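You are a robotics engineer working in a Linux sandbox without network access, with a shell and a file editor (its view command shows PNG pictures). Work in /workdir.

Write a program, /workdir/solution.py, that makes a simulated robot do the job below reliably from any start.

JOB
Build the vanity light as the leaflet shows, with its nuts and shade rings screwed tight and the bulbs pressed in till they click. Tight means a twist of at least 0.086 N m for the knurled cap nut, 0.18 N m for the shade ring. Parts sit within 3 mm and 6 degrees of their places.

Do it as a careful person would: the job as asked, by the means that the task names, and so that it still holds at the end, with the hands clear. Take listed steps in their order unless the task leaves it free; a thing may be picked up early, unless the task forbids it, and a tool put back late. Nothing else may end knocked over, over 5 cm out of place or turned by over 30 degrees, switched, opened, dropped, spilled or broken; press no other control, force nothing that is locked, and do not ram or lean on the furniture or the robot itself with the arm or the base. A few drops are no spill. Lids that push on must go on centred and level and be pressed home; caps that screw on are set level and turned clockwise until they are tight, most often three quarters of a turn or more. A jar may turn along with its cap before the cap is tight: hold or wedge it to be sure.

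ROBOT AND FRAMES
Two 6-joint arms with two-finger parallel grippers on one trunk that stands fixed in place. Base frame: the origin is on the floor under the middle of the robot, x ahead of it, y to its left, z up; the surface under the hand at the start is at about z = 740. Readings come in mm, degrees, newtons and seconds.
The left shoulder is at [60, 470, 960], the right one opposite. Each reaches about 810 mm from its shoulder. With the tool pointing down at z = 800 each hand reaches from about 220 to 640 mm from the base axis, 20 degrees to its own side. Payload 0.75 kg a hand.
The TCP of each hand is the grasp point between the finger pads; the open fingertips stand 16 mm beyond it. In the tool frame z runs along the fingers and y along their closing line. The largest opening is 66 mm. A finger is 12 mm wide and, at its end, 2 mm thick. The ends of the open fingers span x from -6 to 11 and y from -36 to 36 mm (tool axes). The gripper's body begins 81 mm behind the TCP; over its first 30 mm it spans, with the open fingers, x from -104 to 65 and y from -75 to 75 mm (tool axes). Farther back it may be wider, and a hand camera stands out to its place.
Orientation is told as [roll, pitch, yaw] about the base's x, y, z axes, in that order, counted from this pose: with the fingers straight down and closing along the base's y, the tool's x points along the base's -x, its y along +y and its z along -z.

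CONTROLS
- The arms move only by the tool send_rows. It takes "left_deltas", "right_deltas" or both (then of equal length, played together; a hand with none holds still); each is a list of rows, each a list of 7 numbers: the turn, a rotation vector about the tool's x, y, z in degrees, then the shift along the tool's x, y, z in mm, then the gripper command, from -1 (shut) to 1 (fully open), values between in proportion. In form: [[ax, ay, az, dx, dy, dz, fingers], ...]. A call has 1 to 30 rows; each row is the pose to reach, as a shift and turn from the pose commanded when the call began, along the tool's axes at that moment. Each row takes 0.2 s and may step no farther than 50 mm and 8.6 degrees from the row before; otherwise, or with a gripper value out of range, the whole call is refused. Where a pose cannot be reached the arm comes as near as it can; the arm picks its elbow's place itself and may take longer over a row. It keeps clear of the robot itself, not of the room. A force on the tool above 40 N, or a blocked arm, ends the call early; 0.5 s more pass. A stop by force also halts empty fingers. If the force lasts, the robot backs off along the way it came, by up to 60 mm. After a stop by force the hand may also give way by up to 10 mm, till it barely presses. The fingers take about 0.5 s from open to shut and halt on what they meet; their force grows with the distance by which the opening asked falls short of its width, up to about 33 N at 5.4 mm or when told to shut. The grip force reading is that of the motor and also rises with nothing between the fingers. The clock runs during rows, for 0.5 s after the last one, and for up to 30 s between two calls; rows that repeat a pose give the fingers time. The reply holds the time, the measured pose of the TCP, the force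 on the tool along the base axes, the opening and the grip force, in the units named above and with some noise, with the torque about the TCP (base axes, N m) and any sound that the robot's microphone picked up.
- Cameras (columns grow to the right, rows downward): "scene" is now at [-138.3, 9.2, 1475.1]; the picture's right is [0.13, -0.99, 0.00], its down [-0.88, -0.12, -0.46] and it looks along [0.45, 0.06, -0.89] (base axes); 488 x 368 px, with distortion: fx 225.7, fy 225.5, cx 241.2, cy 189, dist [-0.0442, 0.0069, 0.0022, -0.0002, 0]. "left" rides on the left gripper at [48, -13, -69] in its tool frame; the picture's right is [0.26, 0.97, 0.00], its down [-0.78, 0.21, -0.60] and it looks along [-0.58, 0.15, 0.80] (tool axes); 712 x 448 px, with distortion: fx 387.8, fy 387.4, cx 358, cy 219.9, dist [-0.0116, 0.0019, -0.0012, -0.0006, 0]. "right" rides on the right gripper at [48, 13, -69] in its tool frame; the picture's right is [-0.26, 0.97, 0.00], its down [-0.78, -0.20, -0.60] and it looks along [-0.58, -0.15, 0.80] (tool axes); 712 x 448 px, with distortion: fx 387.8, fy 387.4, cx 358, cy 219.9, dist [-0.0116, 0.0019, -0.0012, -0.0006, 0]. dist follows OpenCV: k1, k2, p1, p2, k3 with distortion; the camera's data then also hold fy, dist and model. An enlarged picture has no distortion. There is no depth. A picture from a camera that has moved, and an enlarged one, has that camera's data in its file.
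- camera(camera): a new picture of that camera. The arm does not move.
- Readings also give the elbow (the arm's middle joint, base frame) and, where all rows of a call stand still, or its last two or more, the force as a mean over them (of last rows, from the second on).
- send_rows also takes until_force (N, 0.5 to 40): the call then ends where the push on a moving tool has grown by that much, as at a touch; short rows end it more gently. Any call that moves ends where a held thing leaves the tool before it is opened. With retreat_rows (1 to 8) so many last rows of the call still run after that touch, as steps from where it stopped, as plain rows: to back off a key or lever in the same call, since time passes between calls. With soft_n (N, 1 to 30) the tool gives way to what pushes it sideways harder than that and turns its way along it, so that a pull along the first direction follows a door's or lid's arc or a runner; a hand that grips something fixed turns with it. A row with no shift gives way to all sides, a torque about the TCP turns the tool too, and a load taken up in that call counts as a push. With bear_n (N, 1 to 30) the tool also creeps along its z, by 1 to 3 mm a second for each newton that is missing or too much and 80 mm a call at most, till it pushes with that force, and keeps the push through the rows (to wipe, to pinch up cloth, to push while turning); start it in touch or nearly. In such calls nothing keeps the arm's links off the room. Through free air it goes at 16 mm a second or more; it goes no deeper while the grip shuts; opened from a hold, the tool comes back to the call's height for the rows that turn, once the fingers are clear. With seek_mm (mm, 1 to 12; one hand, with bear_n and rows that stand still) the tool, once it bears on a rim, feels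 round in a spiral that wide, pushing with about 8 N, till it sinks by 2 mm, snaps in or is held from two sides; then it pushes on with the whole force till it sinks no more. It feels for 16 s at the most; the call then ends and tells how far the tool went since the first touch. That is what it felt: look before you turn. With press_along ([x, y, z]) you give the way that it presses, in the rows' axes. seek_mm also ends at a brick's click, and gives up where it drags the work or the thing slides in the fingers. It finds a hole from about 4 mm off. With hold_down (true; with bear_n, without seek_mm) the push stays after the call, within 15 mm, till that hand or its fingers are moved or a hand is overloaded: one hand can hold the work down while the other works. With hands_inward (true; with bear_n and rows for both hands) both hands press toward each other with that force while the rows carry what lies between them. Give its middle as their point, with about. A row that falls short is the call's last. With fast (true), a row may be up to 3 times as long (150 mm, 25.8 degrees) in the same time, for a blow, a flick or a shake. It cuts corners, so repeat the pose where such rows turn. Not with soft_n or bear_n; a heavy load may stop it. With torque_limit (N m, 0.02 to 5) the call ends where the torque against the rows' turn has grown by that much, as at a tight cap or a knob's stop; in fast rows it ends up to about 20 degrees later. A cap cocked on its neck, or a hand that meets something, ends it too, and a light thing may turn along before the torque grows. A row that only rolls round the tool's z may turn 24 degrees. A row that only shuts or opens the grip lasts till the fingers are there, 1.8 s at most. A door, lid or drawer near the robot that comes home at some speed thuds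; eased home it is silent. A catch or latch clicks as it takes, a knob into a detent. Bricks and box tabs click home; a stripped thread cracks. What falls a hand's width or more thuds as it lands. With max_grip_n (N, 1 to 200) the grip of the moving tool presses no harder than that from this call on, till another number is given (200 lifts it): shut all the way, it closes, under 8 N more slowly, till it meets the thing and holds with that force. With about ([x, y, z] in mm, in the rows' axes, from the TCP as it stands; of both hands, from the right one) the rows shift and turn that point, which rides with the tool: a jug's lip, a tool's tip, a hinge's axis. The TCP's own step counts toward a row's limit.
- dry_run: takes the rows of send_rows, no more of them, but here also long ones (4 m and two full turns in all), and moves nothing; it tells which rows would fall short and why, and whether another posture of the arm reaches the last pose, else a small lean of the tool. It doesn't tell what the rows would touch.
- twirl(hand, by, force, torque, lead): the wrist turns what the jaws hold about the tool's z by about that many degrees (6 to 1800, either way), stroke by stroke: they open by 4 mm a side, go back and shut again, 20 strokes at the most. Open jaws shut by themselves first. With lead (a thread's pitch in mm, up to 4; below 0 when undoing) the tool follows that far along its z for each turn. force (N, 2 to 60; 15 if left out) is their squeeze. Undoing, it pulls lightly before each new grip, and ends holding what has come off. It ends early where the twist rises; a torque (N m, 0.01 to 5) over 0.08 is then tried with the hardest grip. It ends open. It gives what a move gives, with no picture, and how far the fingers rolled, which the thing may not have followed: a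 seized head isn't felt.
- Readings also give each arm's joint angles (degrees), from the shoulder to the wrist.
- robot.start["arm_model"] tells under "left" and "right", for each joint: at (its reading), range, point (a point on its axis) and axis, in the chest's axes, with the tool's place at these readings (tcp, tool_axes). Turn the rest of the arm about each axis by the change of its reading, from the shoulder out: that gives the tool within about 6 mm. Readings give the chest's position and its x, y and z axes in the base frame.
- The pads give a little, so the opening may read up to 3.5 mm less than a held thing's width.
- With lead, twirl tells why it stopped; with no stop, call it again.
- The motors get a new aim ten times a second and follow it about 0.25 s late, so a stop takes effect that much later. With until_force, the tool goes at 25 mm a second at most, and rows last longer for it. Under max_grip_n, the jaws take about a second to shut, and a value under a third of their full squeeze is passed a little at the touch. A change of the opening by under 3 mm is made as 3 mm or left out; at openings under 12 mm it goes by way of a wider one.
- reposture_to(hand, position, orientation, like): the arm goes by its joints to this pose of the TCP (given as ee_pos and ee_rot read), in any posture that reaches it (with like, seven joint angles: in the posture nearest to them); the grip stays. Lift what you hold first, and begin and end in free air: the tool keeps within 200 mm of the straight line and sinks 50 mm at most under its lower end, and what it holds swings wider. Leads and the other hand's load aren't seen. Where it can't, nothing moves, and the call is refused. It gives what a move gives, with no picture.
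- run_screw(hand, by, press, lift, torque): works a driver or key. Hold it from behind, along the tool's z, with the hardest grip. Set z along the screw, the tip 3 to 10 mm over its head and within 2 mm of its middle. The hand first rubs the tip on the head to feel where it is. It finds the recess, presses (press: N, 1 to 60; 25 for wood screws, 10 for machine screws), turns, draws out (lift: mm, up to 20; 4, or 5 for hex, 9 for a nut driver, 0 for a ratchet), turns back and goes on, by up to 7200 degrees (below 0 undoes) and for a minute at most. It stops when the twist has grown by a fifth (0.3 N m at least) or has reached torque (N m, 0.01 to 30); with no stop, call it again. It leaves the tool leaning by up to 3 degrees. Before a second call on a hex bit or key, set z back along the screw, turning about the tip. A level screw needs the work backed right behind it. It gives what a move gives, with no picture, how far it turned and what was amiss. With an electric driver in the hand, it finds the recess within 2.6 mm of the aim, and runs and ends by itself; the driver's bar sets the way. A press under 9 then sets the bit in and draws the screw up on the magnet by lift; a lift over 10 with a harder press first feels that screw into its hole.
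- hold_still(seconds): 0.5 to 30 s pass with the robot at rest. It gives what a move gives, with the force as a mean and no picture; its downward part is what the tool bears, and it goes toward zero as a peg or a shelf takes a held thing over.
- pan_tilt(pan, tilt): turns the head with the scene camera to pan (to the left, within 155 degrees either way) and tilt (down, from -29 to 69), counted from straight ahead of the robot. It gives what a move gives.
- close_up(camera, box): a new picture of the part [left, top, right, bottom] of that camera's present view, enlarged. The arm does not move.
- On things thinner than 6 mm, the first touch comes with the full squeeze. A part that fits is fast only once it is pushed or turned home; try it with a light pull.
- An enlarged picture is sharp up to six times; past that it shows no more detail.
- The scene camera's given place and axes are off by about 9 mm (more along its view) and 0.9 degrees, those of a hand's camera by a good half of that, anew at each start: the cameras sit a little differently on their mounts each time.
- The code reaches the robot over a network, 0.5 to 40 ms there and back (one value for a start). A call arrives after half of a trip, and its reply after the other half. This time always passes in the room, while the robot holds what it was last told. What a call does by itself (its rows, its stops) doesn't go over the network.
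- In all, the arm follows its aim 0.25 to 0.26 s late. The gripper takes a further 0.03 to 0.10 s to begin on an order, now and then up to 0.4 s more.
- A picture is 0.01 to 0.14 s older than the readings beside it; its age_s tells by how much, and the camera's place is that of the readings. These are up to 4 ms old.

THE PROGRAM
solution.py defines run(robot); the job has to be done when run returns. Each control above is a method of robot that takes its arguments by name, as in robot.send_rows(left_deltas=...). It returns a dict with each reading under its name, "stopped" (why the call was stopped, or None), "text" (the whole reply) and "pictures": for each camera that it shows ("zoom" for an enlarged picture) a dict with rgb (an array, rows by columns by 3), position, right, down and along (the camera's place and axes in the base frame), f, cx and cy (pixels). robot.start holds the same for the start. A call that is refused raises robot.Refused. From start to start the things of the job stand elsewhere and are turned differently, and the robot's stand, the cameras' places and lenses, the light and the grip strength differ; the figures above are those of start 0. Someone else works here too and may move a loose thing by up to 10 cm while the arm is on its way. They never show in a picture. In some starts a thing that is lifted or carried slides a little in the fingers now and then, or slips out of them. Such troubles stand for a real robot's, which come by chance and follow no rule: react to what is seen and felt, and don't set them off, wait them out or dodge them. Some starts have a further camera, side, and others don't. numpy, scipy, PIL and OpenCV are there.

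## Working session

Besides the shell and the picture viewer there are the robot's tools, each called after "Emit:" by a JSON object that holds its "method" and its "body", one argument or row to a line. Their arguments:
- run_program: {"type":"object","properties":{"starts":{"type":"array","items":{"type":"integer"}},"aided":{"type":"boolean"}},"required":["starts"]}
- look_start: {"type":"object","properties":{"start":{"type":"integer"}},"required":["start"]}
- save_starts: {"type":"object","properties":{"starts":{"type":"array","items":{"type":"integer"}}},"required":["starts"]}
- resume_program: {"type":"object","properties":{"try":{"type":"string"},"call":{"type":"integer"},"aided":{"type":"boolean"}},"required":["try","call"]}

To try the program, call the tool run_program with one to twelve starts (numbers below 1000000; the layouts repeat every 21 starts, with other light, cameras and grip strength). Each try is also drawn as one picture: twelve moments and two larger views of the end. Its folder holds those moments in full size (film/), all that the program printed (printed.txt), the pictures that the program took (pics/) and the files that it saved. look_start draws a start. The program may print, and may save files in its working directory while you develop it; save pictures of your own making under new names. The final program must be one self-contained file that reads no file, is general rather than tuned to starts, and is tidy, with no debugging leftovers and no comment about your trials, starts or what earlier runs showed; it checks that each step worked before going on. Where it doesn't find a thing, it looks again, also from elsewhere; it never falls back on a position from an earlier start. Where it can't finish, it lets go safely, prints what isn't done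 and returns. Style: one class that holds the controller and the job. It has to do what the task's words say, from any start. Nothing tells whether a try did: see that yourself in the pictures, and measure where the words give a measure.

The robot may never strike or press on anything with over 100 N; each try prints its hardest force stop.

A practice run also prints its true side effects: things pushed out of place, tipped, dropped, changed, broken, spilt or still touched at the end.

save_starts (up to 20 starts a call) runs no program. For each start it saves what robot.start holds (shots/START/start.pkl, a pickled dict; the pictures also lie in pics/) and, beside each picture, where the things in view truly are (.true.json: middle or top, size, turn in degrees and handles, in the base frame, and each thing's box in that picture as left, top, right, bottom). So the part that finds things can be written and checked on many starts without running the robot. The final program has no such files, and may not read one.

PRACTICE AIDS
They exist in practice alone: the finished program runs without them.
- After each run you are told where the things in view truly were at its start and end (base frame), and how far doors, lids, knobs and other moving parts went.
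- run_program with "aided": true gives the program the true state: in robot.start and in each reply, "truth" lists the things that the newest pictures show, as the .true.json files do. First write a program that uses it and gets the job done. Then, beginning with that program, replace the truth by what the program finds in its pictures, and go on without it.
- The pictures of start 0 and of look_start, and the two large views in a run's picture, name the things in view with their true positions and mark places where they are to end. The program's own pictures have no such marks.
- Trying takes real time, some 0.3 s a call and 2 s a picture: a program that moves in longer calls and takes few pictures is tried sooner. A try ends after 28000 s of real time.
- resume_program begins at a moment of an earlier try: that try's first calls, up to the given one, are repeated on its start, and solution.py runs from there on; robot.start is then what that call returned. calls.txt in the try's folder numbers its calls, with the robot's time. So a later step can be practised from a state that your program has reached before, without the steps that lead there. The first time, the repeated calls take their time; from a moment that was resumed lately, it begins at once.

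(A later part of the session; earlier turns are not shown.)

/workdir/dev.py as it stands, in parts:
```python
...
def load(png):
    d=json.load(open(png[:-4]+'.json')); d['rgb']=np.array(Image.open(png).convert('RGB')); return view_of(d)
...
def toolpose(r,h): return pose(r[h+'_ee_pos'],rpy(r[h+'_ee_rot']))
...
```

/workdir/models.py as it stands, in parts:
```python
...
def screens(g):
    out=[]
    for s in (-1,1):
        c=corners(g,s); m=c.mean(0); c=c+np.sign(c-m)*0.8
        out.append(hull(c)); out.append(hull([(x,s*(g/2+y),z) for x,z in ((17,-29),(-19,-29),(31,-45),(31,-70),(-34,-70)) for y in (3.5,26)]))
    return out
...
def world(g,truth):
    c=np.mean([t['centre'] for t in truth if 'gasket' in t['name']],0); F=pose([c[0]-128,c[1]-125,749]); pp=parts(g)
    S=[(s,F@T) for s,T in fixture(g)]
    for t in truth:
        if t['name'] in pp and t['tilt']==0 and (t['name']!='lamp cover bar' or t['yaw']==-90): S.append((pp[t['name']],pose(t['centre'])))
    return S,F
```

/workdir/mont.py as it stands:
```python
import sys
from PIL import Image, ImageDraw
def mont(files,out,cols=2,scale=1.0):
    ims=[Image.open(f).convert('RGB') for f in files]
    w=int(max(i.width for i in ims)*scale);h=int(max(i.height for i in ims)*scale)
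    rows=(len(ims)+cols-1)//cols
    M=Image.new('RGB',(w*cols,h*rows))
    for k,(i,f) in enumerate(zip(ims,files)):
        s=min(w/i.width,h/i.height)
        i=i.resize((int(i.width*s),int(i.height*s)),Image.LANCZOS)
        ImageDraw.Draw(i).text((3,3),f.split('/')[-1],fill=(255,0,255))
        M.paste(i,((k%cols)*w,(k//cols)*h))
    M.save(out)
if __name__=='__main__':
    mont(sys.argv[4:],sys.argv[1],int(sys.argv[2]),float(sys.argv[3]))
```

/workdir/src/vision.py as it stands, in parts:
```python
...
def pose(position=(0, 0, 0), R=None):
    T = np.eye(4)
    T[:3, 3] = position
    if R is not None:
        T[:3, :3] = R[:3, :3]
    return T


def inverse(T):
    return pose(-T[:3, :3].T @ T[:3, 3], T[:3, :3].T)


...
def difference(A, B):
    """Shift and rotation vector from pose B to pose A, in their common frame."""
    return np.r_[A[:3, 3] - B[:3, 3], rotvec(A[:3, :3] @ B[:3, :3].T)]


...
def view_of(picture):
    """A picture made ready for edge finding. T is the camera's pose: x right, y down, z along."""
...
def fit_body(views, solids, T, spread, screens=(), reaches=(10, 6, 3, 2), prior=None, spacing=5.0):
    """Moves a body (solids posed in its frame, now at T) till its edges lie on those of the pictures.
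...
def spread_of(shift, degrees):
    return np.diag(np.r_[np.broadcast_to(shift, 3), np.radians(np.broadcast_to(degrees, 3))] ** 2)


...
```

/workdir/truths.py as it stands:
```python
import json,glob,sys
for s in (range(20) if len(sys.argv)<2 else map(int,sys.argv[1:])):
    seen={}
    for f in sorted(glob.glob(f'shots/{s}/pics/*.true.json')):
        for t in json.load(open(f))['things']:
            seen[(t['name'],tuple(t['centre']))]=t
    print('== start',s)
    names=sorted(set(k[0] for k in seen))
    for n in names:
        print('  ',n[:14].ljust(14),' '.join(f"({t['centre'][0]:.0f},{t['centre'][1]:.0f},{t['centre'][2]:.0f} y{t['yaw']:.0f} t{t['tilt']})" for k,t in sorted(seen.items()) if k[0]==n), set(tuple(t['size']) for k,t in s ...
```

```bash
cd /workdir; cat an6.py; cat an7.py; cat an5.py; python3 -c "
import pickle;print(pickle.load(open('G.pkl','rb')))"; python3 truths.py 0 1 2; ls runs runs/006_start0 runs/006_start0/pics | head -60
```

```text
from models import *
import time
xf,names=pickle.load(open('fingers.pkl','rb'))
out=[];ims=[]
for run,h,k,d in names:
    M=moved(NOM[h],xf[k:k+6]); P,truth=pics(run); S,F=world(G0,truth); t0=time.time(); sc=[]
    for p in [p for p in P if p.cam==h][:-3]:
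        v=view_of(p.pic); Tt=toolpose(p.r,h); v.T=Tt@M; T0=v.T.copy(); v.screens=[(s,Tt) for s in screens(p.r[h+'_finger_gap'])]
        e=edges_of(v,S,v.screens,6); best=None
        if len(e.X)<30: continue
        for sh in best_shifts(v,e,60,4):
            ax=T0[:3,:3]@np.array([-sh[1],sh[0],0])/v.f[0]; C=pose(T0[:3,3]); B=moved(C,np.r_[0,0,0,ax])
            r=fit_body([v],[(s,inverse(C)@T) for s,T in S],B,spread_of(15,4),reaches=(14,10,6,3,2),prior=C,spacing=6)
            if best is None or r.score>best.score: best=r
        W=best.T@inverse(C); Tc=inverse(W)@T0
        sd=np.sqrt(np.diag(np.linalg.inv(best.information+1e-6*np.eye(6))))
        out.append(Record(run=run,h=h,pic=p.pic,r=p.r,Tc=Tc,M=M,score=best.score,sd=sd,truth=truth,cmd=p.cmd))
        d=difference(Tc@inverse(M),Tt); sc.append(best.score)
        if run=='006_start1': print(h,Tt[:3,3],'err',d[:3],np.degrees(d[3:]),'tool',np.degrees(Tt[:3,:3].T@d[3:]),round(best.score,2),sd[:3].max().round(1))
    print(run,h,np.round(sc,2),round(time.time()-t0))
pickle.dump(out,open('poses.pkl','wb'))
from models import *
O=pickle.load(open('poses.pkl','rb'))
keys=list(G0); x0=[G0[k] for k in keys]; sig=[2.0]*len(keys)
for k,s in dict(mx0=6,mx1=6,ml=8,wl=4,bd=6,cz=4).items(): sig[keys.index(k)]=s
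obs=[]
def mk(k,T,truth,scr):
    def b(x):
        Tc=moved(T,x[k:k+6]); return world(dict(zip(keys,x)),truth)[0],[(s,Tc@P) for s,P in scr],Tc
    return b
sel=[o for o in O if o.h=='left' and o.sd[:3].max()<0.5][::3]
for o in sel:
    k=len(x0); x0+=[0]*6; sig+=[10]*3+[0.05]*3
    obs.append((view_of(o.pic),mk(k,o.Tc,o.truth,[(s,inverse(o.M)) for s in screens(o.r['left_finger_gap'])]),list(range(len(keys)))+list(range(k,k+6))))
nh=len(obs)
for run in ('006_start0','006_start3','006_start18'):
    P,truth=pics(run); vs=[view_of(p.pic) for p in P if p.cam=='scene' and p.zoom]; S,F=world(G0,truth)
    v=vs[4]; sh=best_shifts(v,edges_of(v,S),60,1)[0]; C=pose(v.T[:3,3]); B=moved(C,np.r_[0,0,0,v.T[:3,:3]@np.array([-sh[1],sh[0],0])/v.f[0]])
    r=fit_body(vs,[(s,inverse(C)@T) for s,T in S],B,spread_of(15,2),reaches=(14,10,6,3,2),prior=C); Tc=C@inverse(r.T)@v.T; print(run,r.score,difference(Tc,v.T))
    k=len(x0); x0+=[0]*6; sig+=[10]*3+[0.05]*3
    for v in vs: obs.append((v,mk(k,Tc,truth,[]),list(range(len(keys)))+list(range(k,k+6))))
x,sd,sc=bundle(obs,x0,sig,(8,5,3,2),spacing=7)
G=dict(zip(keys,x.round(2).tolist())); print({k:(G[k],round(float(s),2)) for k,s in zip(keys,sd)})
pickle.dump(G,open('G.pkl','wb'))
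ims=[]
for i in (1,5,nh+4,nh+7):
    v=obs[i][0]; S,scr,v.T=obs[i][1](x); ims.append(draw(v,S,scr,scale=1 if i<nh else 1.3,col=(0,255,0),spacing=3))
save(grid(ims,2))
from dev import *
from scipy.optimize import least_squares
def corners(a,g,side):
    xa,xb,zt,t,sa,sb,si,so=a; Lz=40
    c=[(xa,0,zt),(xb,0,zt),(xa,t,zt),(xb,t,zt),(xa+sa*Lz,si*Lz,zt-Lz),(xb-sb*Lz,si*Lz,zt-Lz),(xa+sa*Lz,t+so*Lz,zt-Lz),(xb-sb*Lz,t+so*Lz,zt-Lz)]
    return np.array([(x,side*(g/2+y),z) for x,y,z in c])
P,truth=pics('006_start1'); v=view_of([p for p in P if p.cam=='left'][-1].pic)
pts=[(65.9,-1,0,(219.5,119.5)),(65.9,-1,1,(218.5,155.5)),(65.9,1,0,(482.5,181)),(65.9,1,1,(467,210.5)),(26,-1,0,(305,138.5)),(26,1,0,(409,164.5)),(26,1,1,(397,195))]
lines=[(65.9,-1,2,6,(0,148)),(65.9,-1,2,6,(200,120.5)),(65.9,-1,1,5,(68,447)),(65.9,1,2,6,(711,307)),(65.9,1,2,6,(490,183)),(65.9,1,1,5,(508,447)),(26,-1,2,6,(55,206)),(26,-1,1,5,(203,447)),(26,1,2,6,(600,287)),(26,1,1,5,(424,447)),(65.9,-1,0,4,(150,166)),(65.9,1,0,4,(560,247.5)),(26,-1,0,4,(225,252)),(26,1,0,4,(525,305))]
def res(x):
    A={-1:x[:8],1:x[8:16]}; v.T=moved(NOM['left'],np.r_[x[16:19],x[19:]/100]); r=[]
    for g,s,i,u in pts: r+=list(project(v,corners(A[s],g,s)[i])-u)
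    for g,s,i,j,u in lines:
        a,b=project(v,corners(A[s],g,s)[[i,j]]); t=unit(b-a); r.append(t[0]*(u[1]-a[1])-t[1]*(u[0]-a[0]))
    return np.r_[r,x[16:19]/3,x[19:]/0.6,(x[[2,10]]-16)*3]
o=least_squares(res,[8,-4,16,2,.3,.3,.1,.3]*2+[0]*6); print(o.x,o.fun)
import pickle
obs=[];x0=list(o.x[:16]);sig=[2,2,.05,1,.2,.2,.2,.2]*2;x0[2]=x0[10]=16;names=[]
LN=[(0,1),(2,6),(1,5),(0,4),(0,2)]
def build(k,h,g):
    def b(x):
        S=[(hull(corners(x[:8] if s*(1)<0 else x[8:16],g,s),LN),np.eye(4)) for s in (-1,1)]
        return S,[],moved(NOM[h],x[k:k+6])
    return b
def dark(v):
    return v
for run in ('006_start1','006_start3','006_start5','006_start18'):
    P,_=pics(run)
    for h in ('left','right'):
        k=len(x0); L=[p for p in P if p.cam==h]; vs=[]
        # coarse init by search
        best=None
        v=view_of(L[-5].pic)
        v.rgb=np.median([p.pic['rgb'] for p in L[-14:-4]],0).astype(np.uint8); v=view_of({**L[-5].pic,'rgb':v.rgb})
        v.T=NOM[h]; S=build(0,h,66)(np.r_[x0[:16]])[0]
        for dx in (-5,0,5):
            for dy in (-5,0,5):
                r=fit_body([v],S,pose([dx,dy,0]),spread_of(4,0.7),reaches=(14,8,4,2),prior=np.eye(4))
                if best is None or r.score>best.score: best=r
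        d=difference(inverse(best.T)@NOM[h],NOM[h]); print(run,h,best.score,d)
        x0+=[0]*6; sig+=[3]*3+[0.01]*3; names.append((run,h,k,d))
        for p in L[-8:]: obs.append((view_of(p.pic),build(k,h,p.r[h+'_finger_gap']),list(range(16))+list(range(k,k+6))))
x=np.array(x0,float)
for run,h,k,d in names: x[k:k+6]=d
x,sd,sc=bundle(obs,x0,sig,(8,6,4,3,2,2),x=x)
np.set_printoptions(precision=3)
print(x[:8],x[8:16],sd[:8],sep='\n')
for run,h,k,d in names: print(run,h,x[k:k+3],np.degrees(x[k+3:k+6]),sd[k:k+3],np.degrees(sd[k+3:k+6]))
pickle.dump((x,names),open('fingers.pkl','wb'))
save(grid([draw(obs[i][0],obs[i][1](x)[0],scale=0.9,col=(255,0,0)) for i in (3,6,11,14)],2))
{'wl': 450.31, 'ww': 98.87, 'wh': 13.24, 'pl': 399.63, 'pw': 46.31, 'ph': 31.55, 'sr': 15.98, 'sh': 78.57, 'sc': 1.83, 'bi': 11.27, 'bd': 27.29, 'bc': -3.43, 'tr': 1.47, 'th': 48.36, 'mx0': -159.73, 'mx1': 178.88, 'ml': 948.87, 'cr': 26.94, 'ci': 16.56, 'ch': 18.71, 'cz': 8.0, 'gr': 25.36, 'gi': 16.84, 'rr': 22.76, 'ri': 17.61, 'rh': 20.09, 'hr': 16.42, 'sr1': 62.14, 'sr2': 59.0, 'sz': 33.67, 'shi': 17.13, 'sht': 4.52, 'nr': 8.8, 'nz': 13.0}
== start 0
   frosted dish s (327,523,766 y80 t0) (558,509,766 y7 t0) (609,-197,766 y-52 t0) {(122.0, 122.0, 34.0)}
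   knurled cap nu (262,-262,749 y-82 t87) (420,-220,759 y90 t0) {(18.0, 18.0, 20.0)}
   lamp cover bar (327,150,760 y-90 t0) {(410.0, 56.0, 22.0)}
   push-in bulb   (408,699,759 y35 t76) (528,709,759 y59 t76) {(45.0, 45.0, 74.0)}
   shade gasket   (573,195,759 y90 t0) (573,275,759 y90 t0) (573,355,759 y90 t0) {(49.0, 49.0, 4.0)}
   shade ring     (560,13,759 y-124 t0) (581,116,759 y-70 t0) {(44.0, 44.0, 20.0)}
   socket cup     (335,-161,758 y-98 t0) (367,-339,755 y-167 t16) (420,-140,758 y90 t0) {(52.0, 52.0, 18.0)}
== start 1
   frosted dish s (370,475,766 y90 t0) (540,475,766 y90 t0) (563,-179,766 y90 t0) 
   knurled cap nu (376,-393,750 y64 t0) (438,-202,759 y-164 t0) 
   lamp cover bar (317,131,760 y97 t0) 
   push-in bulb   (449,687,759 y-31 t76) (565,744,759 y90 t76) 
   shade gasket   (573,195,759 y90 t0) (573,275,759 y90 t0) (573,355,759 y90 t0) 
   shade ring     (573,25,759 y90 t0) (588,87,759 y-100 t0) 
   socket cup     (277,-142,756 y46 t19) (335,-279,758 y-61 t0) (442,-138,758 y3 t0) 
== start 2
   frosted dish s (333,561,766 y20 t0) (523,530,766 y-95 t0) (602,-143,766 y-45 t0) 
   knurled cap nu (383,-161,759 y90 t0) (420,-170,759 y90 t0) 
   lamp cover bar (327,200,760 y-90 t0) 
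   push-in bulb   (333,770,759 y140 t76) (585,729,759 y-58 t76) 
   shade gasket   (573,245,759 y90 t0) (573,325,759 y90 t0) (573,405,759 y90 t0) 
   shade ring     (557,87,759 y174 t0) (622,148,759 y-177 t0) 
   socket cup     (303,-111,758 y-87 t0) (339,-220,758 y-110 t0) (440,-105,758 y-63 t0) 
runs:
002_start1
003_start0
004_start0
005_start0
005_start11
005_start3
006_start0
006_start1
006_start10
006_start13
006_start18
006_start3
006_start5
006_start7

runs/006_start0:
calls.txt
film
film.png
log.pkl
pics
printed.txt
solution.py

runs/006_start0/pics:
000_left.json
000_left.png
000_right.json
000_right.png
000_scene.json
000_scene.png
005_scene.json
005_scene.png
006_zoom.json
006_zoom.png
007_zoom.json
007_zoom.png
008_zoom.json
008_zoom.png
009_zoom.json
009_zoom.png
010_zoom.json
010_zoom.png
011_zoom.json
011_zoom.png
012_zoom.json
012_zoom.png
013_zoom.json
013_zoom.png
014_zoom.json
014_zoom.png
015_zoom.json
015_zoom.png
019_left.json
019_left.png
020_zoom.json
020_zoom.png
022_left.json
022_left.png
```

View /workdir/start0/pics/000_scene.png

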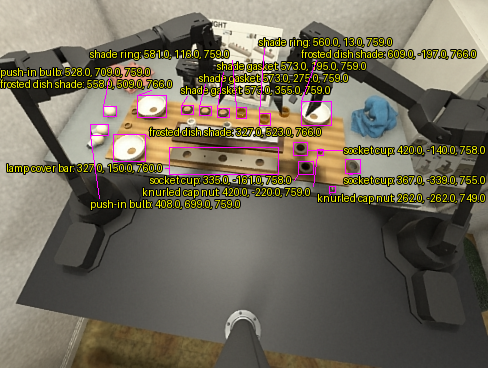

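```bash
cd /workdir; rm -f m1.png; python3 mont.py m1.png 3 1 runs/006_start0/pics/0{15,13,11,14,12,10,09,08,07}_zoom.png; ls m1.png
```

```text
m1.png
```

View /workdir/m1.png

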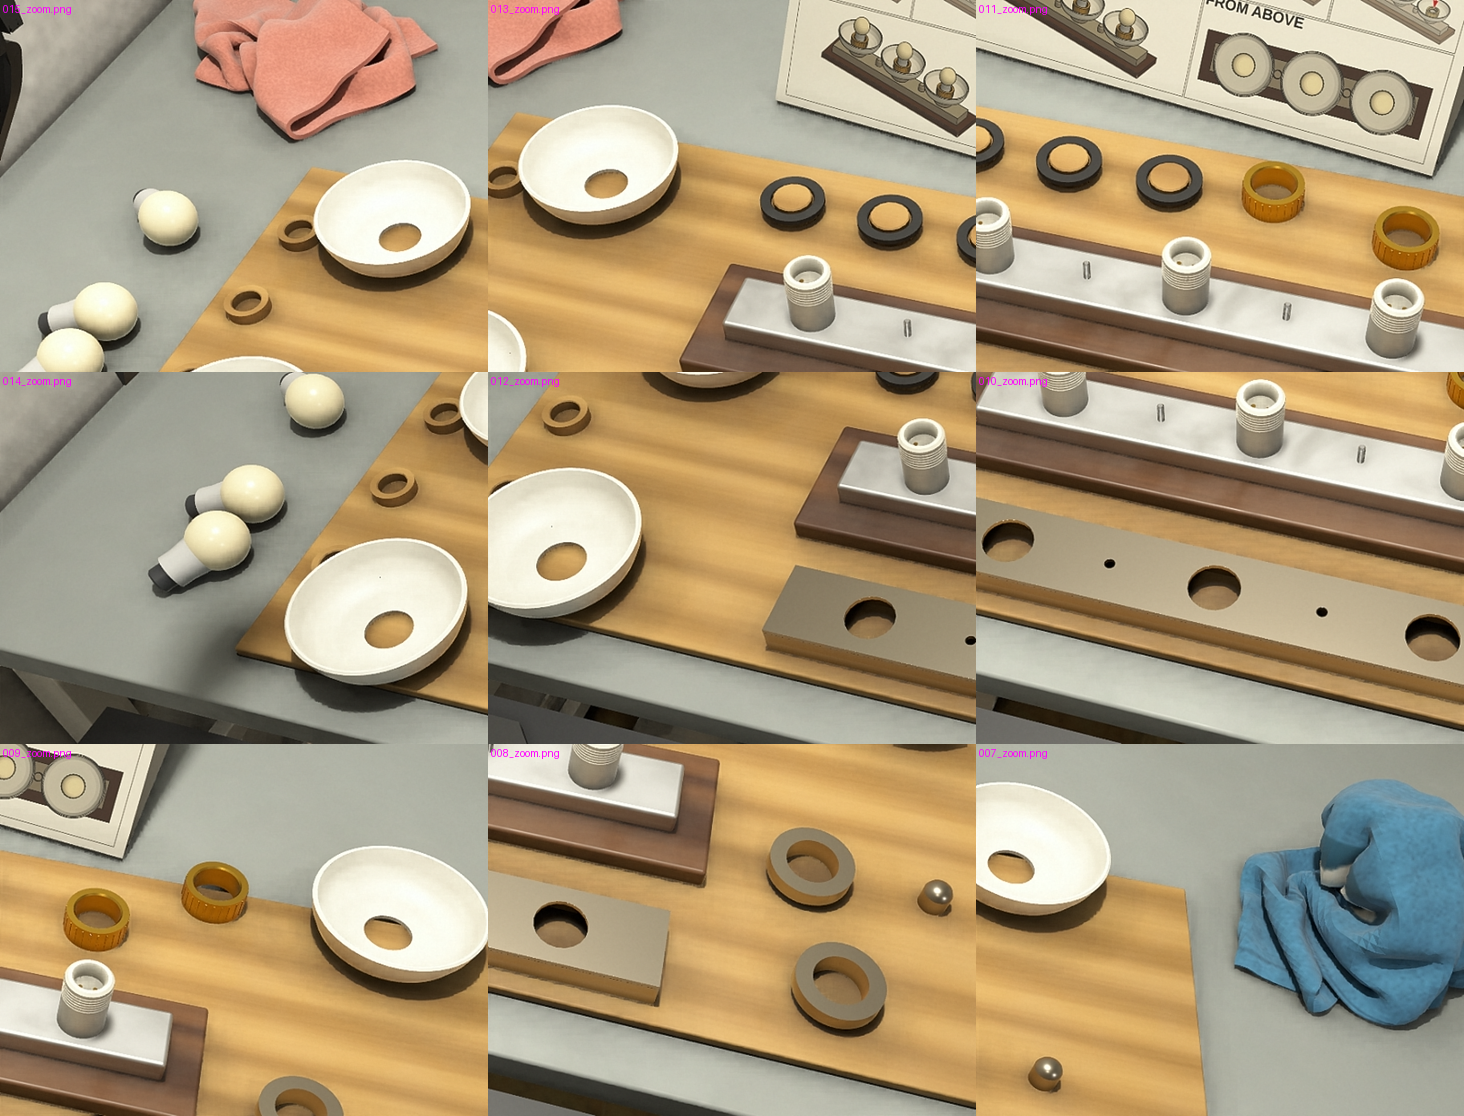

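```bash
cd /workdir; cat > an8.py <<'EOF'
from models import *
O=pickle.load(open('poses.pkl','rb')); G=pickle.load(open('G.pkl','rb')); G.update(tr=2.5,bc=0,bd=20)
out=[]
for o in O:
    v=view_of(o.pic); S,F=world(G,o.truth); v.T=o.Tc; Tt=o.Tc@inverse(o.M); v.screens=[(s,Tt) for s in screens(o.r[o.h+'_finger_gap'])]
    C=pose(o.Tc[:3,3])
    # the mat's edges are left out: its size may differ
    r=fit_body([v],[(s,inverse(C)@T) for s,T in S[:7]+S[8:]],C,spread_of(15,4),reaches=(6,4,3,2,2),prior=C,spacing=4)
    Tc=C@inverse(r.T)@o.Tc
    out.append(Record(run=o.run,h=o.h,r=o.r,Tc=Tc,M=o.M,score=r.score,info=r.information,cmd=o.cmd,age=o.pic.get('age_s'),given=view_of(o.pic).T))
pickle.dump(out,open('poses2.pkl','wb'))
for o in out:
    if o.run=='006_start3':
        Tt=toolpose(o.r,o.h); d=difference(o.Tc@inverse(o.M),Tt); sd=np.sqrt(np.diag(np.linalg.inv(o.info+1e-6*np.eye(6))))
        print(o.h[0],np.degrees(qof(o.h,o.r[o.h+'_joint angles'])).round(0),'err',d[:3].round(1),np.degrees(d[3:]).round(1),round(o.score,2),sd[:3].max().round(1))
EOF
time python3 an8.py
```

```text
l [-58.  20.  86.  -2.  64.   2.] err [ 3.7  5.3 -1.6] [0.8 1.5 2.7] 0.81 0.4
l [-38.   6. 113.   0.  41.  30.] err [ 3.3  3.4 -3.9] [-0.3  1.9  2.6] 0.77 0.3
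l [-43.  32.  83.  -0.  43.   1.] err [ 3.3  4.1 -4. ] [-0.   1.8  2.7] 0.71 0.2
l [-32.  29.  82.   8.  56.  58.] err [ 3.   3.1 -5.4] [-0.8  1.3  3. ] 0.71 0.2
l [-32.  29.  82.   9.  54.  58.] err [ 3.   3.4 -5.2] [-0.8  1.3  2.9] 0.72 0.2
l [-56.  32.  72.  -0.  54.   1.] err [ 4.5  5.7 -3.3] [0.3 2.  2.4] 0.77 0.3
l [-32.   7. 107.   0.  70. -46.] err [1.  1.9 0.9] [1.  1.5 2.9] 0.85 0.4
l [-15.  11. 107. -18.  49.  18.] err [ 1.6  0.4 -2. ] [-0.6  2.1  2.5] 0.7 0.3
l [-34.  -5. 122.  -0.  55. -58.] err [ 1.1  2.3 -0.9] [0.6 1.7 2.9] 0.89 0.6
l [-34.  -5. 124.  -0.  53. -59.] err [ 1.1  2.  -0.4] [0.7 1.7 2.9] 0.89 0.6
l [-21.  25.  90.   0.  63.  -1.] err [1.4 1.1 1. ] [0.4 2.  3.1] 0.67 0.3
l [-32.   2. 124.  12.  57. -12.] err [ 1.5  3.4 -0.4] [0.6 0.7 3.1] 0.8 0.3
l [-23.  31.  77.   0.  64.  -0.] err [ 2.7  1.3 -0.3] [0.3 2.4 3. ] 0.78 0.7
l [-41.  32.  74.  -0.  63. -23.] err [ 3.   3.1 -3.5] [0.7 1.6 2.8] 0.65 0.3
l [-41.  32.  74.  -0.  62. -23.] err [ 3.1  3.4 -3.7] [0.5 1.6 2.8] 0.65 0.2
l [-41.  39.  67.   8.  67.  -6.] err [ 2.4  4.2 -2.4] [0.3 1.1 3. ] 0.7 0.2
l [-46.  25.  79.   0.  74.  21.] err [ 3.6  4.2 -2.4] [0.5 1.2 2.8] 0.76 0.3
l [-53.  36.  67.  -0.  57.   0.] err [ 4.4  5.5 -3.7] [0.2 2.1 2.3] 0.75 0.2
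l [-13.  21.  90. -10.  54. -35.] err [ 0.4  0.2 -1.4] [-0.3  2.1  2.4] 0.78 1.3
l [-13.  21.  90. -11.  52. -35.] err [ 0.3  0.1 -1.4] [-0.3  2.2  2.5] 0.78 1.3
l [-46.  27.  84.  -0.  60.  -0.] err [ 3.1  4.2 -3.3] [0.4 1.3 2.9] 0.72 0.2
l [-47.   7. 114.   0.  48.  23.] err [ 3.3  4.2 -2.4] [0.2 1.6 2.8] 0.78 0.3
l [-21.  10. 112.  14.  56. -14.] err [0.2 1.9 0.3] [0.3 0.9 3. ] 0.84 0.4
l [-33.  -8. 121.   0.  59.  68.] err [ 3.5  3.2 -2.4] [-0.2  1.7  2.7] 0.78 0.5
l [-33.  -8. 123.   0.  57.  68.] err [ 3.5  3.3 -2.2] [-0.3  1.8  2.7] 0.78 0.5
l [-33.  -8. 123.   0.  57.  69.] err [ 3.2  3.4 -2.2] [-0.3  1.8  2.7] 0.79 0.5
r [57. 41. 60. -8. 68.  6.] err [ 1.9 -3.8 -1.4] [ 0.5  1.1 -1.2] 0.73 0.2
r [34. 23. 92. -0. 51.  1.] err [-0.2 -1.3 -0.1] [ 0.7  0.9 -1.5] 0.73 0.4
r [ 32.   9. 111.   0.  41.  -0.] err [ 0.6 -2.4  0.4] [ 1.1  1.1 -1.6] 0.76 0.6
r [ 50.  -1. 117.   7.  51. -16.] err [ 0.3 -2.1  0.3] [ 0.6  1.1 -1.6] 0.75 0.5
r [ 50.  -1. 119.   7.  50. -16.] err [ 0.1 -2.1  0.1] [ 0.6  1.1 -1.6] 0.75 0.5
r [44. 40. 54.  0. 80. -0.] err [ 1.5 -3.8  0.6] [ 1.   1.4 -0.9] 0.7 0.3
r [63. 25. 82.  0. 52. 51.] err [ 2.3 -3.5 -1.4] [ 0.2  1.1 -1.3] 0.77 0.5
r [ 38.  45.  53. -10.  81.   6.] err [-0.4 -1.4  0.4] [ 0.7  1.1 -1.3] 0.74 0.5
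r [47. 23. 94.  0. 45. 40.] err [ 1.2 -3.9 -0.8] [ 0.6  1.  -1.5] 0.72 0.4
r [48. 23. 95.  0. 42. 40.] err [ 1.3 -3.8 -0.7] [ 0.5  1.  -1.6] 0.72 0.4
r [56. 14. 98. -0. 49.  0.] err [ 2.4 -4.4 -1.7] [ 0.7  1.1 -1.3] 0.77 0.4
r [ 28.  26.  83.  -2.  57. -32.] err [-0.6 -2.1  0.8] [ 1.2  1.1 -1.3] 0.78 0.4
r [46. 38. 64. -0. 66. -0.] err [ 1.9 -4.5  0.4] [ 1.   1.4 -1.1] 0.67 0.2
r [ 39.  14. 105.   0.  40.  44.] err [ 1.  -2.6 -1.4] [ 0.6  0.9 -1.7] 0.72 0.4
r [ 39.  14. 106.   0.  38.  43.] err [ 0.9 -2.5 -1.2] [ 0.5  0.9 -1.7] 0.72 0.4
r [ 39.  14. 106.   0.  38.  43.] err [ 1.  -2.6 -1.3] [ 0.6  0.9 -1.8] 0.72 0.4
real	0m14.297s
user	0m13.870s
sys	0m0.291s
```

```bash
cd /workdir; cat > an9.py <<'EOF'
from models import *
O=pickle.load(open('poses2.pkl','rb'))
def grav(h,q):
    # gravity torque shapes
    R1=rz(q[0]); R2=R1@ry(q[1]); e=SH[h]+R2@[60,0,300.]; R3=R2@ry(q[2]); w=e+R3@[0,0,300.]
    p,R,J=fk(h,q,full=True); ax=J[3:].T; pt=np.array([SH[h],SH[h],e,w,w,w])
    ms=[(0.8,(SH[h]+e)/2,2),(0.5,e,2),(0.6,(e+w)/2,3),(0.3,w,4),(0.9,w+R[:,2]*80+R[:,0]*10,6)]
    t=np.zeros(6)
    for m,c,n in ms:
        for j in range(n): t[j]+=ax[j]@np.cross((c-pt[j])/1000,[0,0,-9.81*m])
    return t
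def feats(o,use):
    q=qof(o.h,o.r[o.h+'_joint angles']); p,R,J=fk(o.h,q,full=True); cols=[];sg=[];nm=[]
    def add(n,c,s):
        if n.rstrip('0123456789') in use: cols.append(c);sg.append(s);nm.append(n)
    dg=np.pi/180; g=grav(o.h,q)
    qc=ik(o.h,o.cmd[o.h][:3,3],o.cmd[o.h][:3,:3],q); mid=np.radians([0,-1.3,-.4,0,0,0])
    for j in range(6):
        add(f'off{j}',J[:,j]*dg,2)
        add(f'grav{j}',J[:,j]*dg*g[j],[0,.2,.3,1,1,1][j]+1e-6)
        add(f'scale{j}',J[:,j]*dg*(q[j]-[0,.4,1.6,0,1,0][j]),1)
        add(f'back{j}',J[:,j]*dg*np.sign(qc[j]-q[j]-mid[j]),.3)
        add(f'gsign{j}',J[:,j]*dg*np.tanh(g[j]/0.05),.3)
        add(f'sq{j}',J[:,j]*dg*(q[j]-[0,.4,1.6,0,1,0][j])**2,1)
    for k in range(3):
        e=np.eye(3)[k]
        add(f'bt{k}',np.r_[e,0,0,0],1); add(f'br{k}',np.r_[np.cross(e,p-SH[o.h]),e]*dg,.3)
        add(f'tt{k}',np.r_[R[:,k],0,0,0],1); add(f'tr{k}',np.r_[0,0,0,R[:,k]]*dg,.5)
    R2=rz(q[0])@ry(q[1]); R3=R2@ry(q[2])
    add('len0',np.r_[R2[:,2],0,0,0],1); add('len1',np.r_[R3[:,2],0,0,0],1); add('len2',np.r_[R2[:,0],0,0,0],1)
    return np.array(cols).T,np.array(sg),nm,pose(p,R)
def fit(use,show=False):
    allr=[]
    for key in sorted({(o.run,o.h) for o in O}):
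        L=[o for o in O if (o.run,o.h)==key and o.score>0.55]; A=[];y=[];W=[]
        for o in L:
            F,sg,nm,Tt=feats(o,use); Tt=toolpose(o.r,o.h); T=o.Tc@inverse(o.M); A.append(F); y.append(difference(T,Tt))
            B=np.eye(6); r=T[:3,3]-o.Tc[:3,3]; B[:3,3:]=-np.cross(np.eye(3),r).T*-1*-1
            B[:3,3:]=np.cross(np.eye(3),r).T
            C=B@np.linalg.inv(o.info+1e-6*np.eye(6))@B.T+spread_of(0.2,0.05); W.append(np.linalg.inv(C))
        H=np.diag(1/sg**2)+sum(a.T@w@a for a,w in zip(A,W)); g=sum(a.T@w@b for a,w,b in zip(A,W,y)); x=np.linalg.solve(H,g)
        res=[b-a@np.linalg.solve(H-a.T@w@a,g-a.T@w@b) for a,w,b in zip(A,W,y)]
        allr+=res
        if show: print(key,' '.join(f'{n}={v:.2f}' for n,v in zip(nm,x)))
    r=np.array(allr); r[:,3:]=np.degrees(r[:,3:]); print(use,'LOO rms',np.sqrt((r**2).mean(0)).round(2),'mad',(1.48*np.median(abs(r),0)).round(2))
b=['off','bt','tt','tr']
fit(['off']);fit(b)
for e in ('grav','scale','back','gsign','sq','br','len'): fit(b+[e])
for e in ('grav','back','gsign','sq','br','len'): fit(b+['scale',e])
for e in ('back','gsign','sq','br','len'): fit(b+['grav',e])
fit(b+['scale','grav','back','gsign','sq','br','len'])
fit(b+['scale','grav','gsign'],True)
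EOF
time python3 an9.py
```

```text
['off'] LOO rms [1.46 2.08 1.58 0.46 0.32 0.28] mad [1.16 1.47 1.64 0.33 0.25 0.18]
['off', 'bt', 'tt', 'tr'] LOO rms [0.93 1.7  1.28 0.38 0.3  0.28] mad [0.62 0.85 1.42 0.18 0.19 0.16]
['off', 'bt', 'tt', 'tr', 'grav'] LOO rms [0.93 1.69 1.33 0.37 0.3  0.28] mad [0.65 0.86 1.42 0.17 0.21 0.15]
['off', 'bt', 'tt', 'tr', 'scale'] LOO rms [0.96 1.58 1.34 0.37 0.3  0.28] mad [0.69 0.78 1.37 0.16 0.19 0.16]
['off', 'bt', 'tt', 'tr', 'back'] LOO rms [0.97 1.53 1.3  0.37 0.3  0.29] mad [0.63 0.79 1.4  0.17 0.2  0.16]
['off', 'bt', 'tt', 'tr', 'gsign'] LOO rms [0.92 1.7  1.29 0.37 0.3  0.28] mad [0.64 0.83 1.47 0.19 0.18 0.16]
['off', 'bt', 'tt', 'tr', 'sq'] LOO rms [0.96 1.62 1.33 0.37 0.3  0.3 ] mad [0.71 0.8  1.32 0.18 0.2  0.16]
['off', 'bt', 'tt', 'tr', 'br'] LOO rms [0.91 1.69 1.2  0.38 0.31 0.28] mad [0.56 0.79 1.19 0.17 0.2  0.15]
['off', 'bt', 'tt', 'tr', 'len'] LOO rms [0.94 1.6  1.31 0.37 0.3  0.28] mad [0.64 0.76 1.4  0.18 0.18 0.14]
['off', 'bt', 'tt', 'tr', 'scale', 'grav'] LOO rms [0.99 1.58 1.34 0.37 0.3  0.29] mad [0.65 0.78 1.39 0.18 0.19 0.16]
['off', 'bt', 'tt', 'tr', 'scale', 'back'] LOO rms [0.99 1.51 1.32 0.37 0.3  0.29] mad [0.68 0.85 1.32 0.17 0.2  0.16]
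['off', 'bt', 'tt', 'tr', 'scale', 'gsign'] LOO rms [1.   1.57 1.34 0.37 0.3  0.29] mad [0.69 0.8  1.35 0.17 0.18 0.15]
['off', 'bt', 'tt', 'tr', 'scale', 'sq'] LOO rms [0.97 1.6  1.37 0.37 0.3  0.33] mad [0.73 0.77 1.33 0.17 0.19 0.17]
['off', 'bt', 'tt', 'tr', 'scale', 'br'] LOO rms [0.96 1.57 1.23 0.36 0.31 0.29] mad [0.69 0.76 1.22 0.15 0.19 0.15]
['off', 'bt', 'tt', 'tr', 'scale', 'len'] LOO rms [0.97 1.58 1.33 0.37 0.3  0.29] mad [0.66 0.79 1.41 0.17 0.2  0.16]
['off', 'bt', 'tt', 'tr', 'grav', 'back'] LOO rms [0.99 1.52 1.32 0.37 0.31 0.28] mad [0.69 0.82 1.39 0.18 0.2  0.17]
['off', 'bt', 'tt', 'tr', 'grav', 'gsign'] LOO rms [0.95 1.7  1.34 0.37 0.3  0.28] mad [0.67 0.82 1.4  0.18 0.21 0.15]
['off', 'bt', 'tt', 'tr', 'grav', 'sq'] LOO rms [0.98 1.62 1.37 0.37 0.31 0.31] mad [0.69 0.8  1.34 0.18 0.2  0.15]
['off', 'bt', 'tt', 'tr', 'grav', 'br'] LOO rms [0.92 1.67 1.23 0.37 0.31 0.28] mad [0.62 0.82 1.2  0.14 0.21 0.16]
['off', 'bt', 'tt', 'tr', 'grav', 'len'] LOO rms [0.95 1.62 1.33 0.37 0.3  0.28] mad [0.67 0.78 1.38 0.17 0.21 0.15]
['off', 'bt', 'tt', 'tr', 'scale', 'grav', 'back', 'gsign', 'sq', 'br', 'len'] LOO rms [1.02 1.51 1.23 0.36 0.32 0.33] mad [0.73 0.78 1.16 0.16 0.18 0.16]
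('006_start1', 'left') off0=0.10 grav0=0.00 scale0=-0.51 gsign0=0.00 off1=0.65 grav1=-0.05 scale1=-0.18 gsign1=0.01 off2=0.25 grav2=-0.07 scale2=-0.35 gsign2=0.01 off3=-1.85 grav3=1.21 scale3=1.15 gsign3=0.15 off4=-2.99 grav4=1.97 scale4=0.49 gsign4=-0.14 off5=-0.18 grav5=-0.05 scale5=0.02 gsign5=-0.21 bt0=-7.59 tt0=1.66 tr0=-0.25 bt1=2.54 tt1=0.78 tr1=-0.36 bt2=-0.35 tt2=-2.18 tr2=-0.01
('006_start1', 'right') off0=1.71 grav0=0.00 scale0=-0.62 gsign0=0.00 off1=1.24 grav1=-0.07 scale1=-0.56 gsign1=0.03 off2=1.29 grav2=-0.41 scale2=-0.66 gsign2=0.03 off3=-3.44 grav3=0.28 scale3=2.31 gsign3=0.39 off4=0.10 grav4=1.30 scale4=0.57 gsign4=0.03 off5=1.87 grav5=-0.24 scale5=-0.39 gsign5=-0.39 bt0=2.47 tt0=1.54 tr0=0.43 bt1=2.08 tt1=-0.76 tr1=-0.42 bt2=-2.01 tt2=-3.68 tr2=0.12
('006_start18', 'left') off0=-0.39 grav0=0.00 scale0=0.10 gsign0=0.00 off1=0.51 grav1=-0.00 scale1=-0.10 gsign1=0.01 off2=-0.80 grav2=0.11 scale2=0.11 gsign2=-0.02 off3=1.52 grav3=0.16 scale3=0.39 gsign3=0.04 off4=0.59 grav4=-1.00 scale4=-0.30 gsign4=-0.05 off5=0.73 grav5=0.08 scale5=0.25 gsign5=0.15 bt0=3.28 tt0=1.81 tr0=-0.33 bt1=-1.67 tt1=0.10 tr1=-0.67 bt2=-0.05 tt2=-1.92 tr2=0.05
('006_start18', 'right') off0=-0.90 grav0=0.00 scale0=-0.27 gsign0=0.00 off1=0.06 grav1=0.03 scale1=0.09 gsign1=0.00 off2=-0.65 grav2=0.07 scale2=0.50 gsign2=-0.01 off3=3.07 grav3=0.60 scale3=-1.78 gsign3=-0.38 off4=0.41 grav4=-0.08 scale4=0.68 gsign4=0.01 off5=-0.30 grav5=0.33 scale5=-0.11 gsign5=0.52 bt0=0.69 tt0=1.37 tr0=0.10 bt1=-1.22 tt1=0.02 tr1=-0.91 bt2=-0.06 tt2=-1.54 tr2=-0.02
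('006_start3', 'left') off0=0.19 grav0=0.00 scale0=0.02 gsign0=0.00 off1=0.05 grav1=0.02 scale1=-0.00 gsign1=0.00 off2=-0.97 grav2=0.23 scale2=0.20 gsign2=-0.02 off3=-0.55 grav3=1.07 scale3=0.30 gsign3=-0.06 off4=1.60 grav4=-0.44 scale4=-0.15 gsign4=-0.05 off5=-2.30 grav5=0.11 scale5=-0.02 gsign5=0.03 bt0=7.31 tt0=1.02 tr0=-0.22 bt1=-0.72 tt1=0.42 tr1=-0.40 bt2=-0.48 tt2=-1.12 tr2=-0.14
('006_start3', 'right') off0=-0.44 grav0=0.00 scale0=-0.27 gsign0=0.00 off1=-0.86 grav1=0.09 scale1=-0.72 gsign1=-0.02 off2=-0.18 grav2=0.04 scale2=0.02 gsign2=-0.00 off3=1.50 grav3=0.08 scale3=-1.20 gsign3=-0.11 off4=0.80 grav4=-0.52 scale4=0.03 gsign4=0.02 off5=0.17 grav5=0.04 scale5=-0.07 gsign5=0.05 bt0=1.88 tt0=0.31 tr0=0.11 bt1=0.12 tt1=-0.22 tr1=-0.44 bt2=-1.23 tt2=-0.63 tr2=0.01
('006_start5', 'left') off0=-0.96 grav0=0.00 scale0=-0.05 gsign0=0.00 off1=-1.24 grav1=0.20 scale1=-1.16 gsign1=-0.03 off2=0.16 grav2=-0.07 scale2=0.25 gsign2=0.00 off3=3.55 grav3=0.85 scale3=-0.14 gsign3=-0.01 off4=0.04 grav4=0.27 scale4=0.27 gsign4=-0.02 off5=-2.16 grav5=-0.02 scale5=0.06 gsign5=-0.22 bt0=2.22 tt0=1.77 tr0=-0.28 bt1=-4.01 tt1=-0.18 tr1=-0.51 bt2=0.41 tt2=-1.43 tr2=-0.13
('006_start5', 'right') off0=-0.37 grav0=0.00 scale0=-0.26 gsign0=0.00 off1=1.84 grav1=-0.12 scale1=1.21 gsign1=0.04 off2=-1.96 grav2=0.20 scale2=0.65 gsign2=-0.04 off3=0.84 grav3=0.10 scale3=-0.70 gsign3=-0.08 off4=2.26 grav4=0.76 scale4=0.86 gsign4=0.05 off5=0.81 grav5=-0.10 scale5=-0.18 gsign5=-0.15 bt0=4.24 tt0=2.11 tr0=0.08 bt1=-0.52 tt1=1.17 tr1=-0.57 bt2=-0.15 tt2=-1.12 tr2=0.05
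['off', 'bt', 'tt', 'tr', 'scale', 'grav', 'gsign'] LOO rms [1.02 1.58 1.35 0.37 0.3  0.29] mad [0.66 0.76 1.38 0.17 0.19 0.15]
real	0m11.918s
user	0m12.016s
sys	0m0.053s
```

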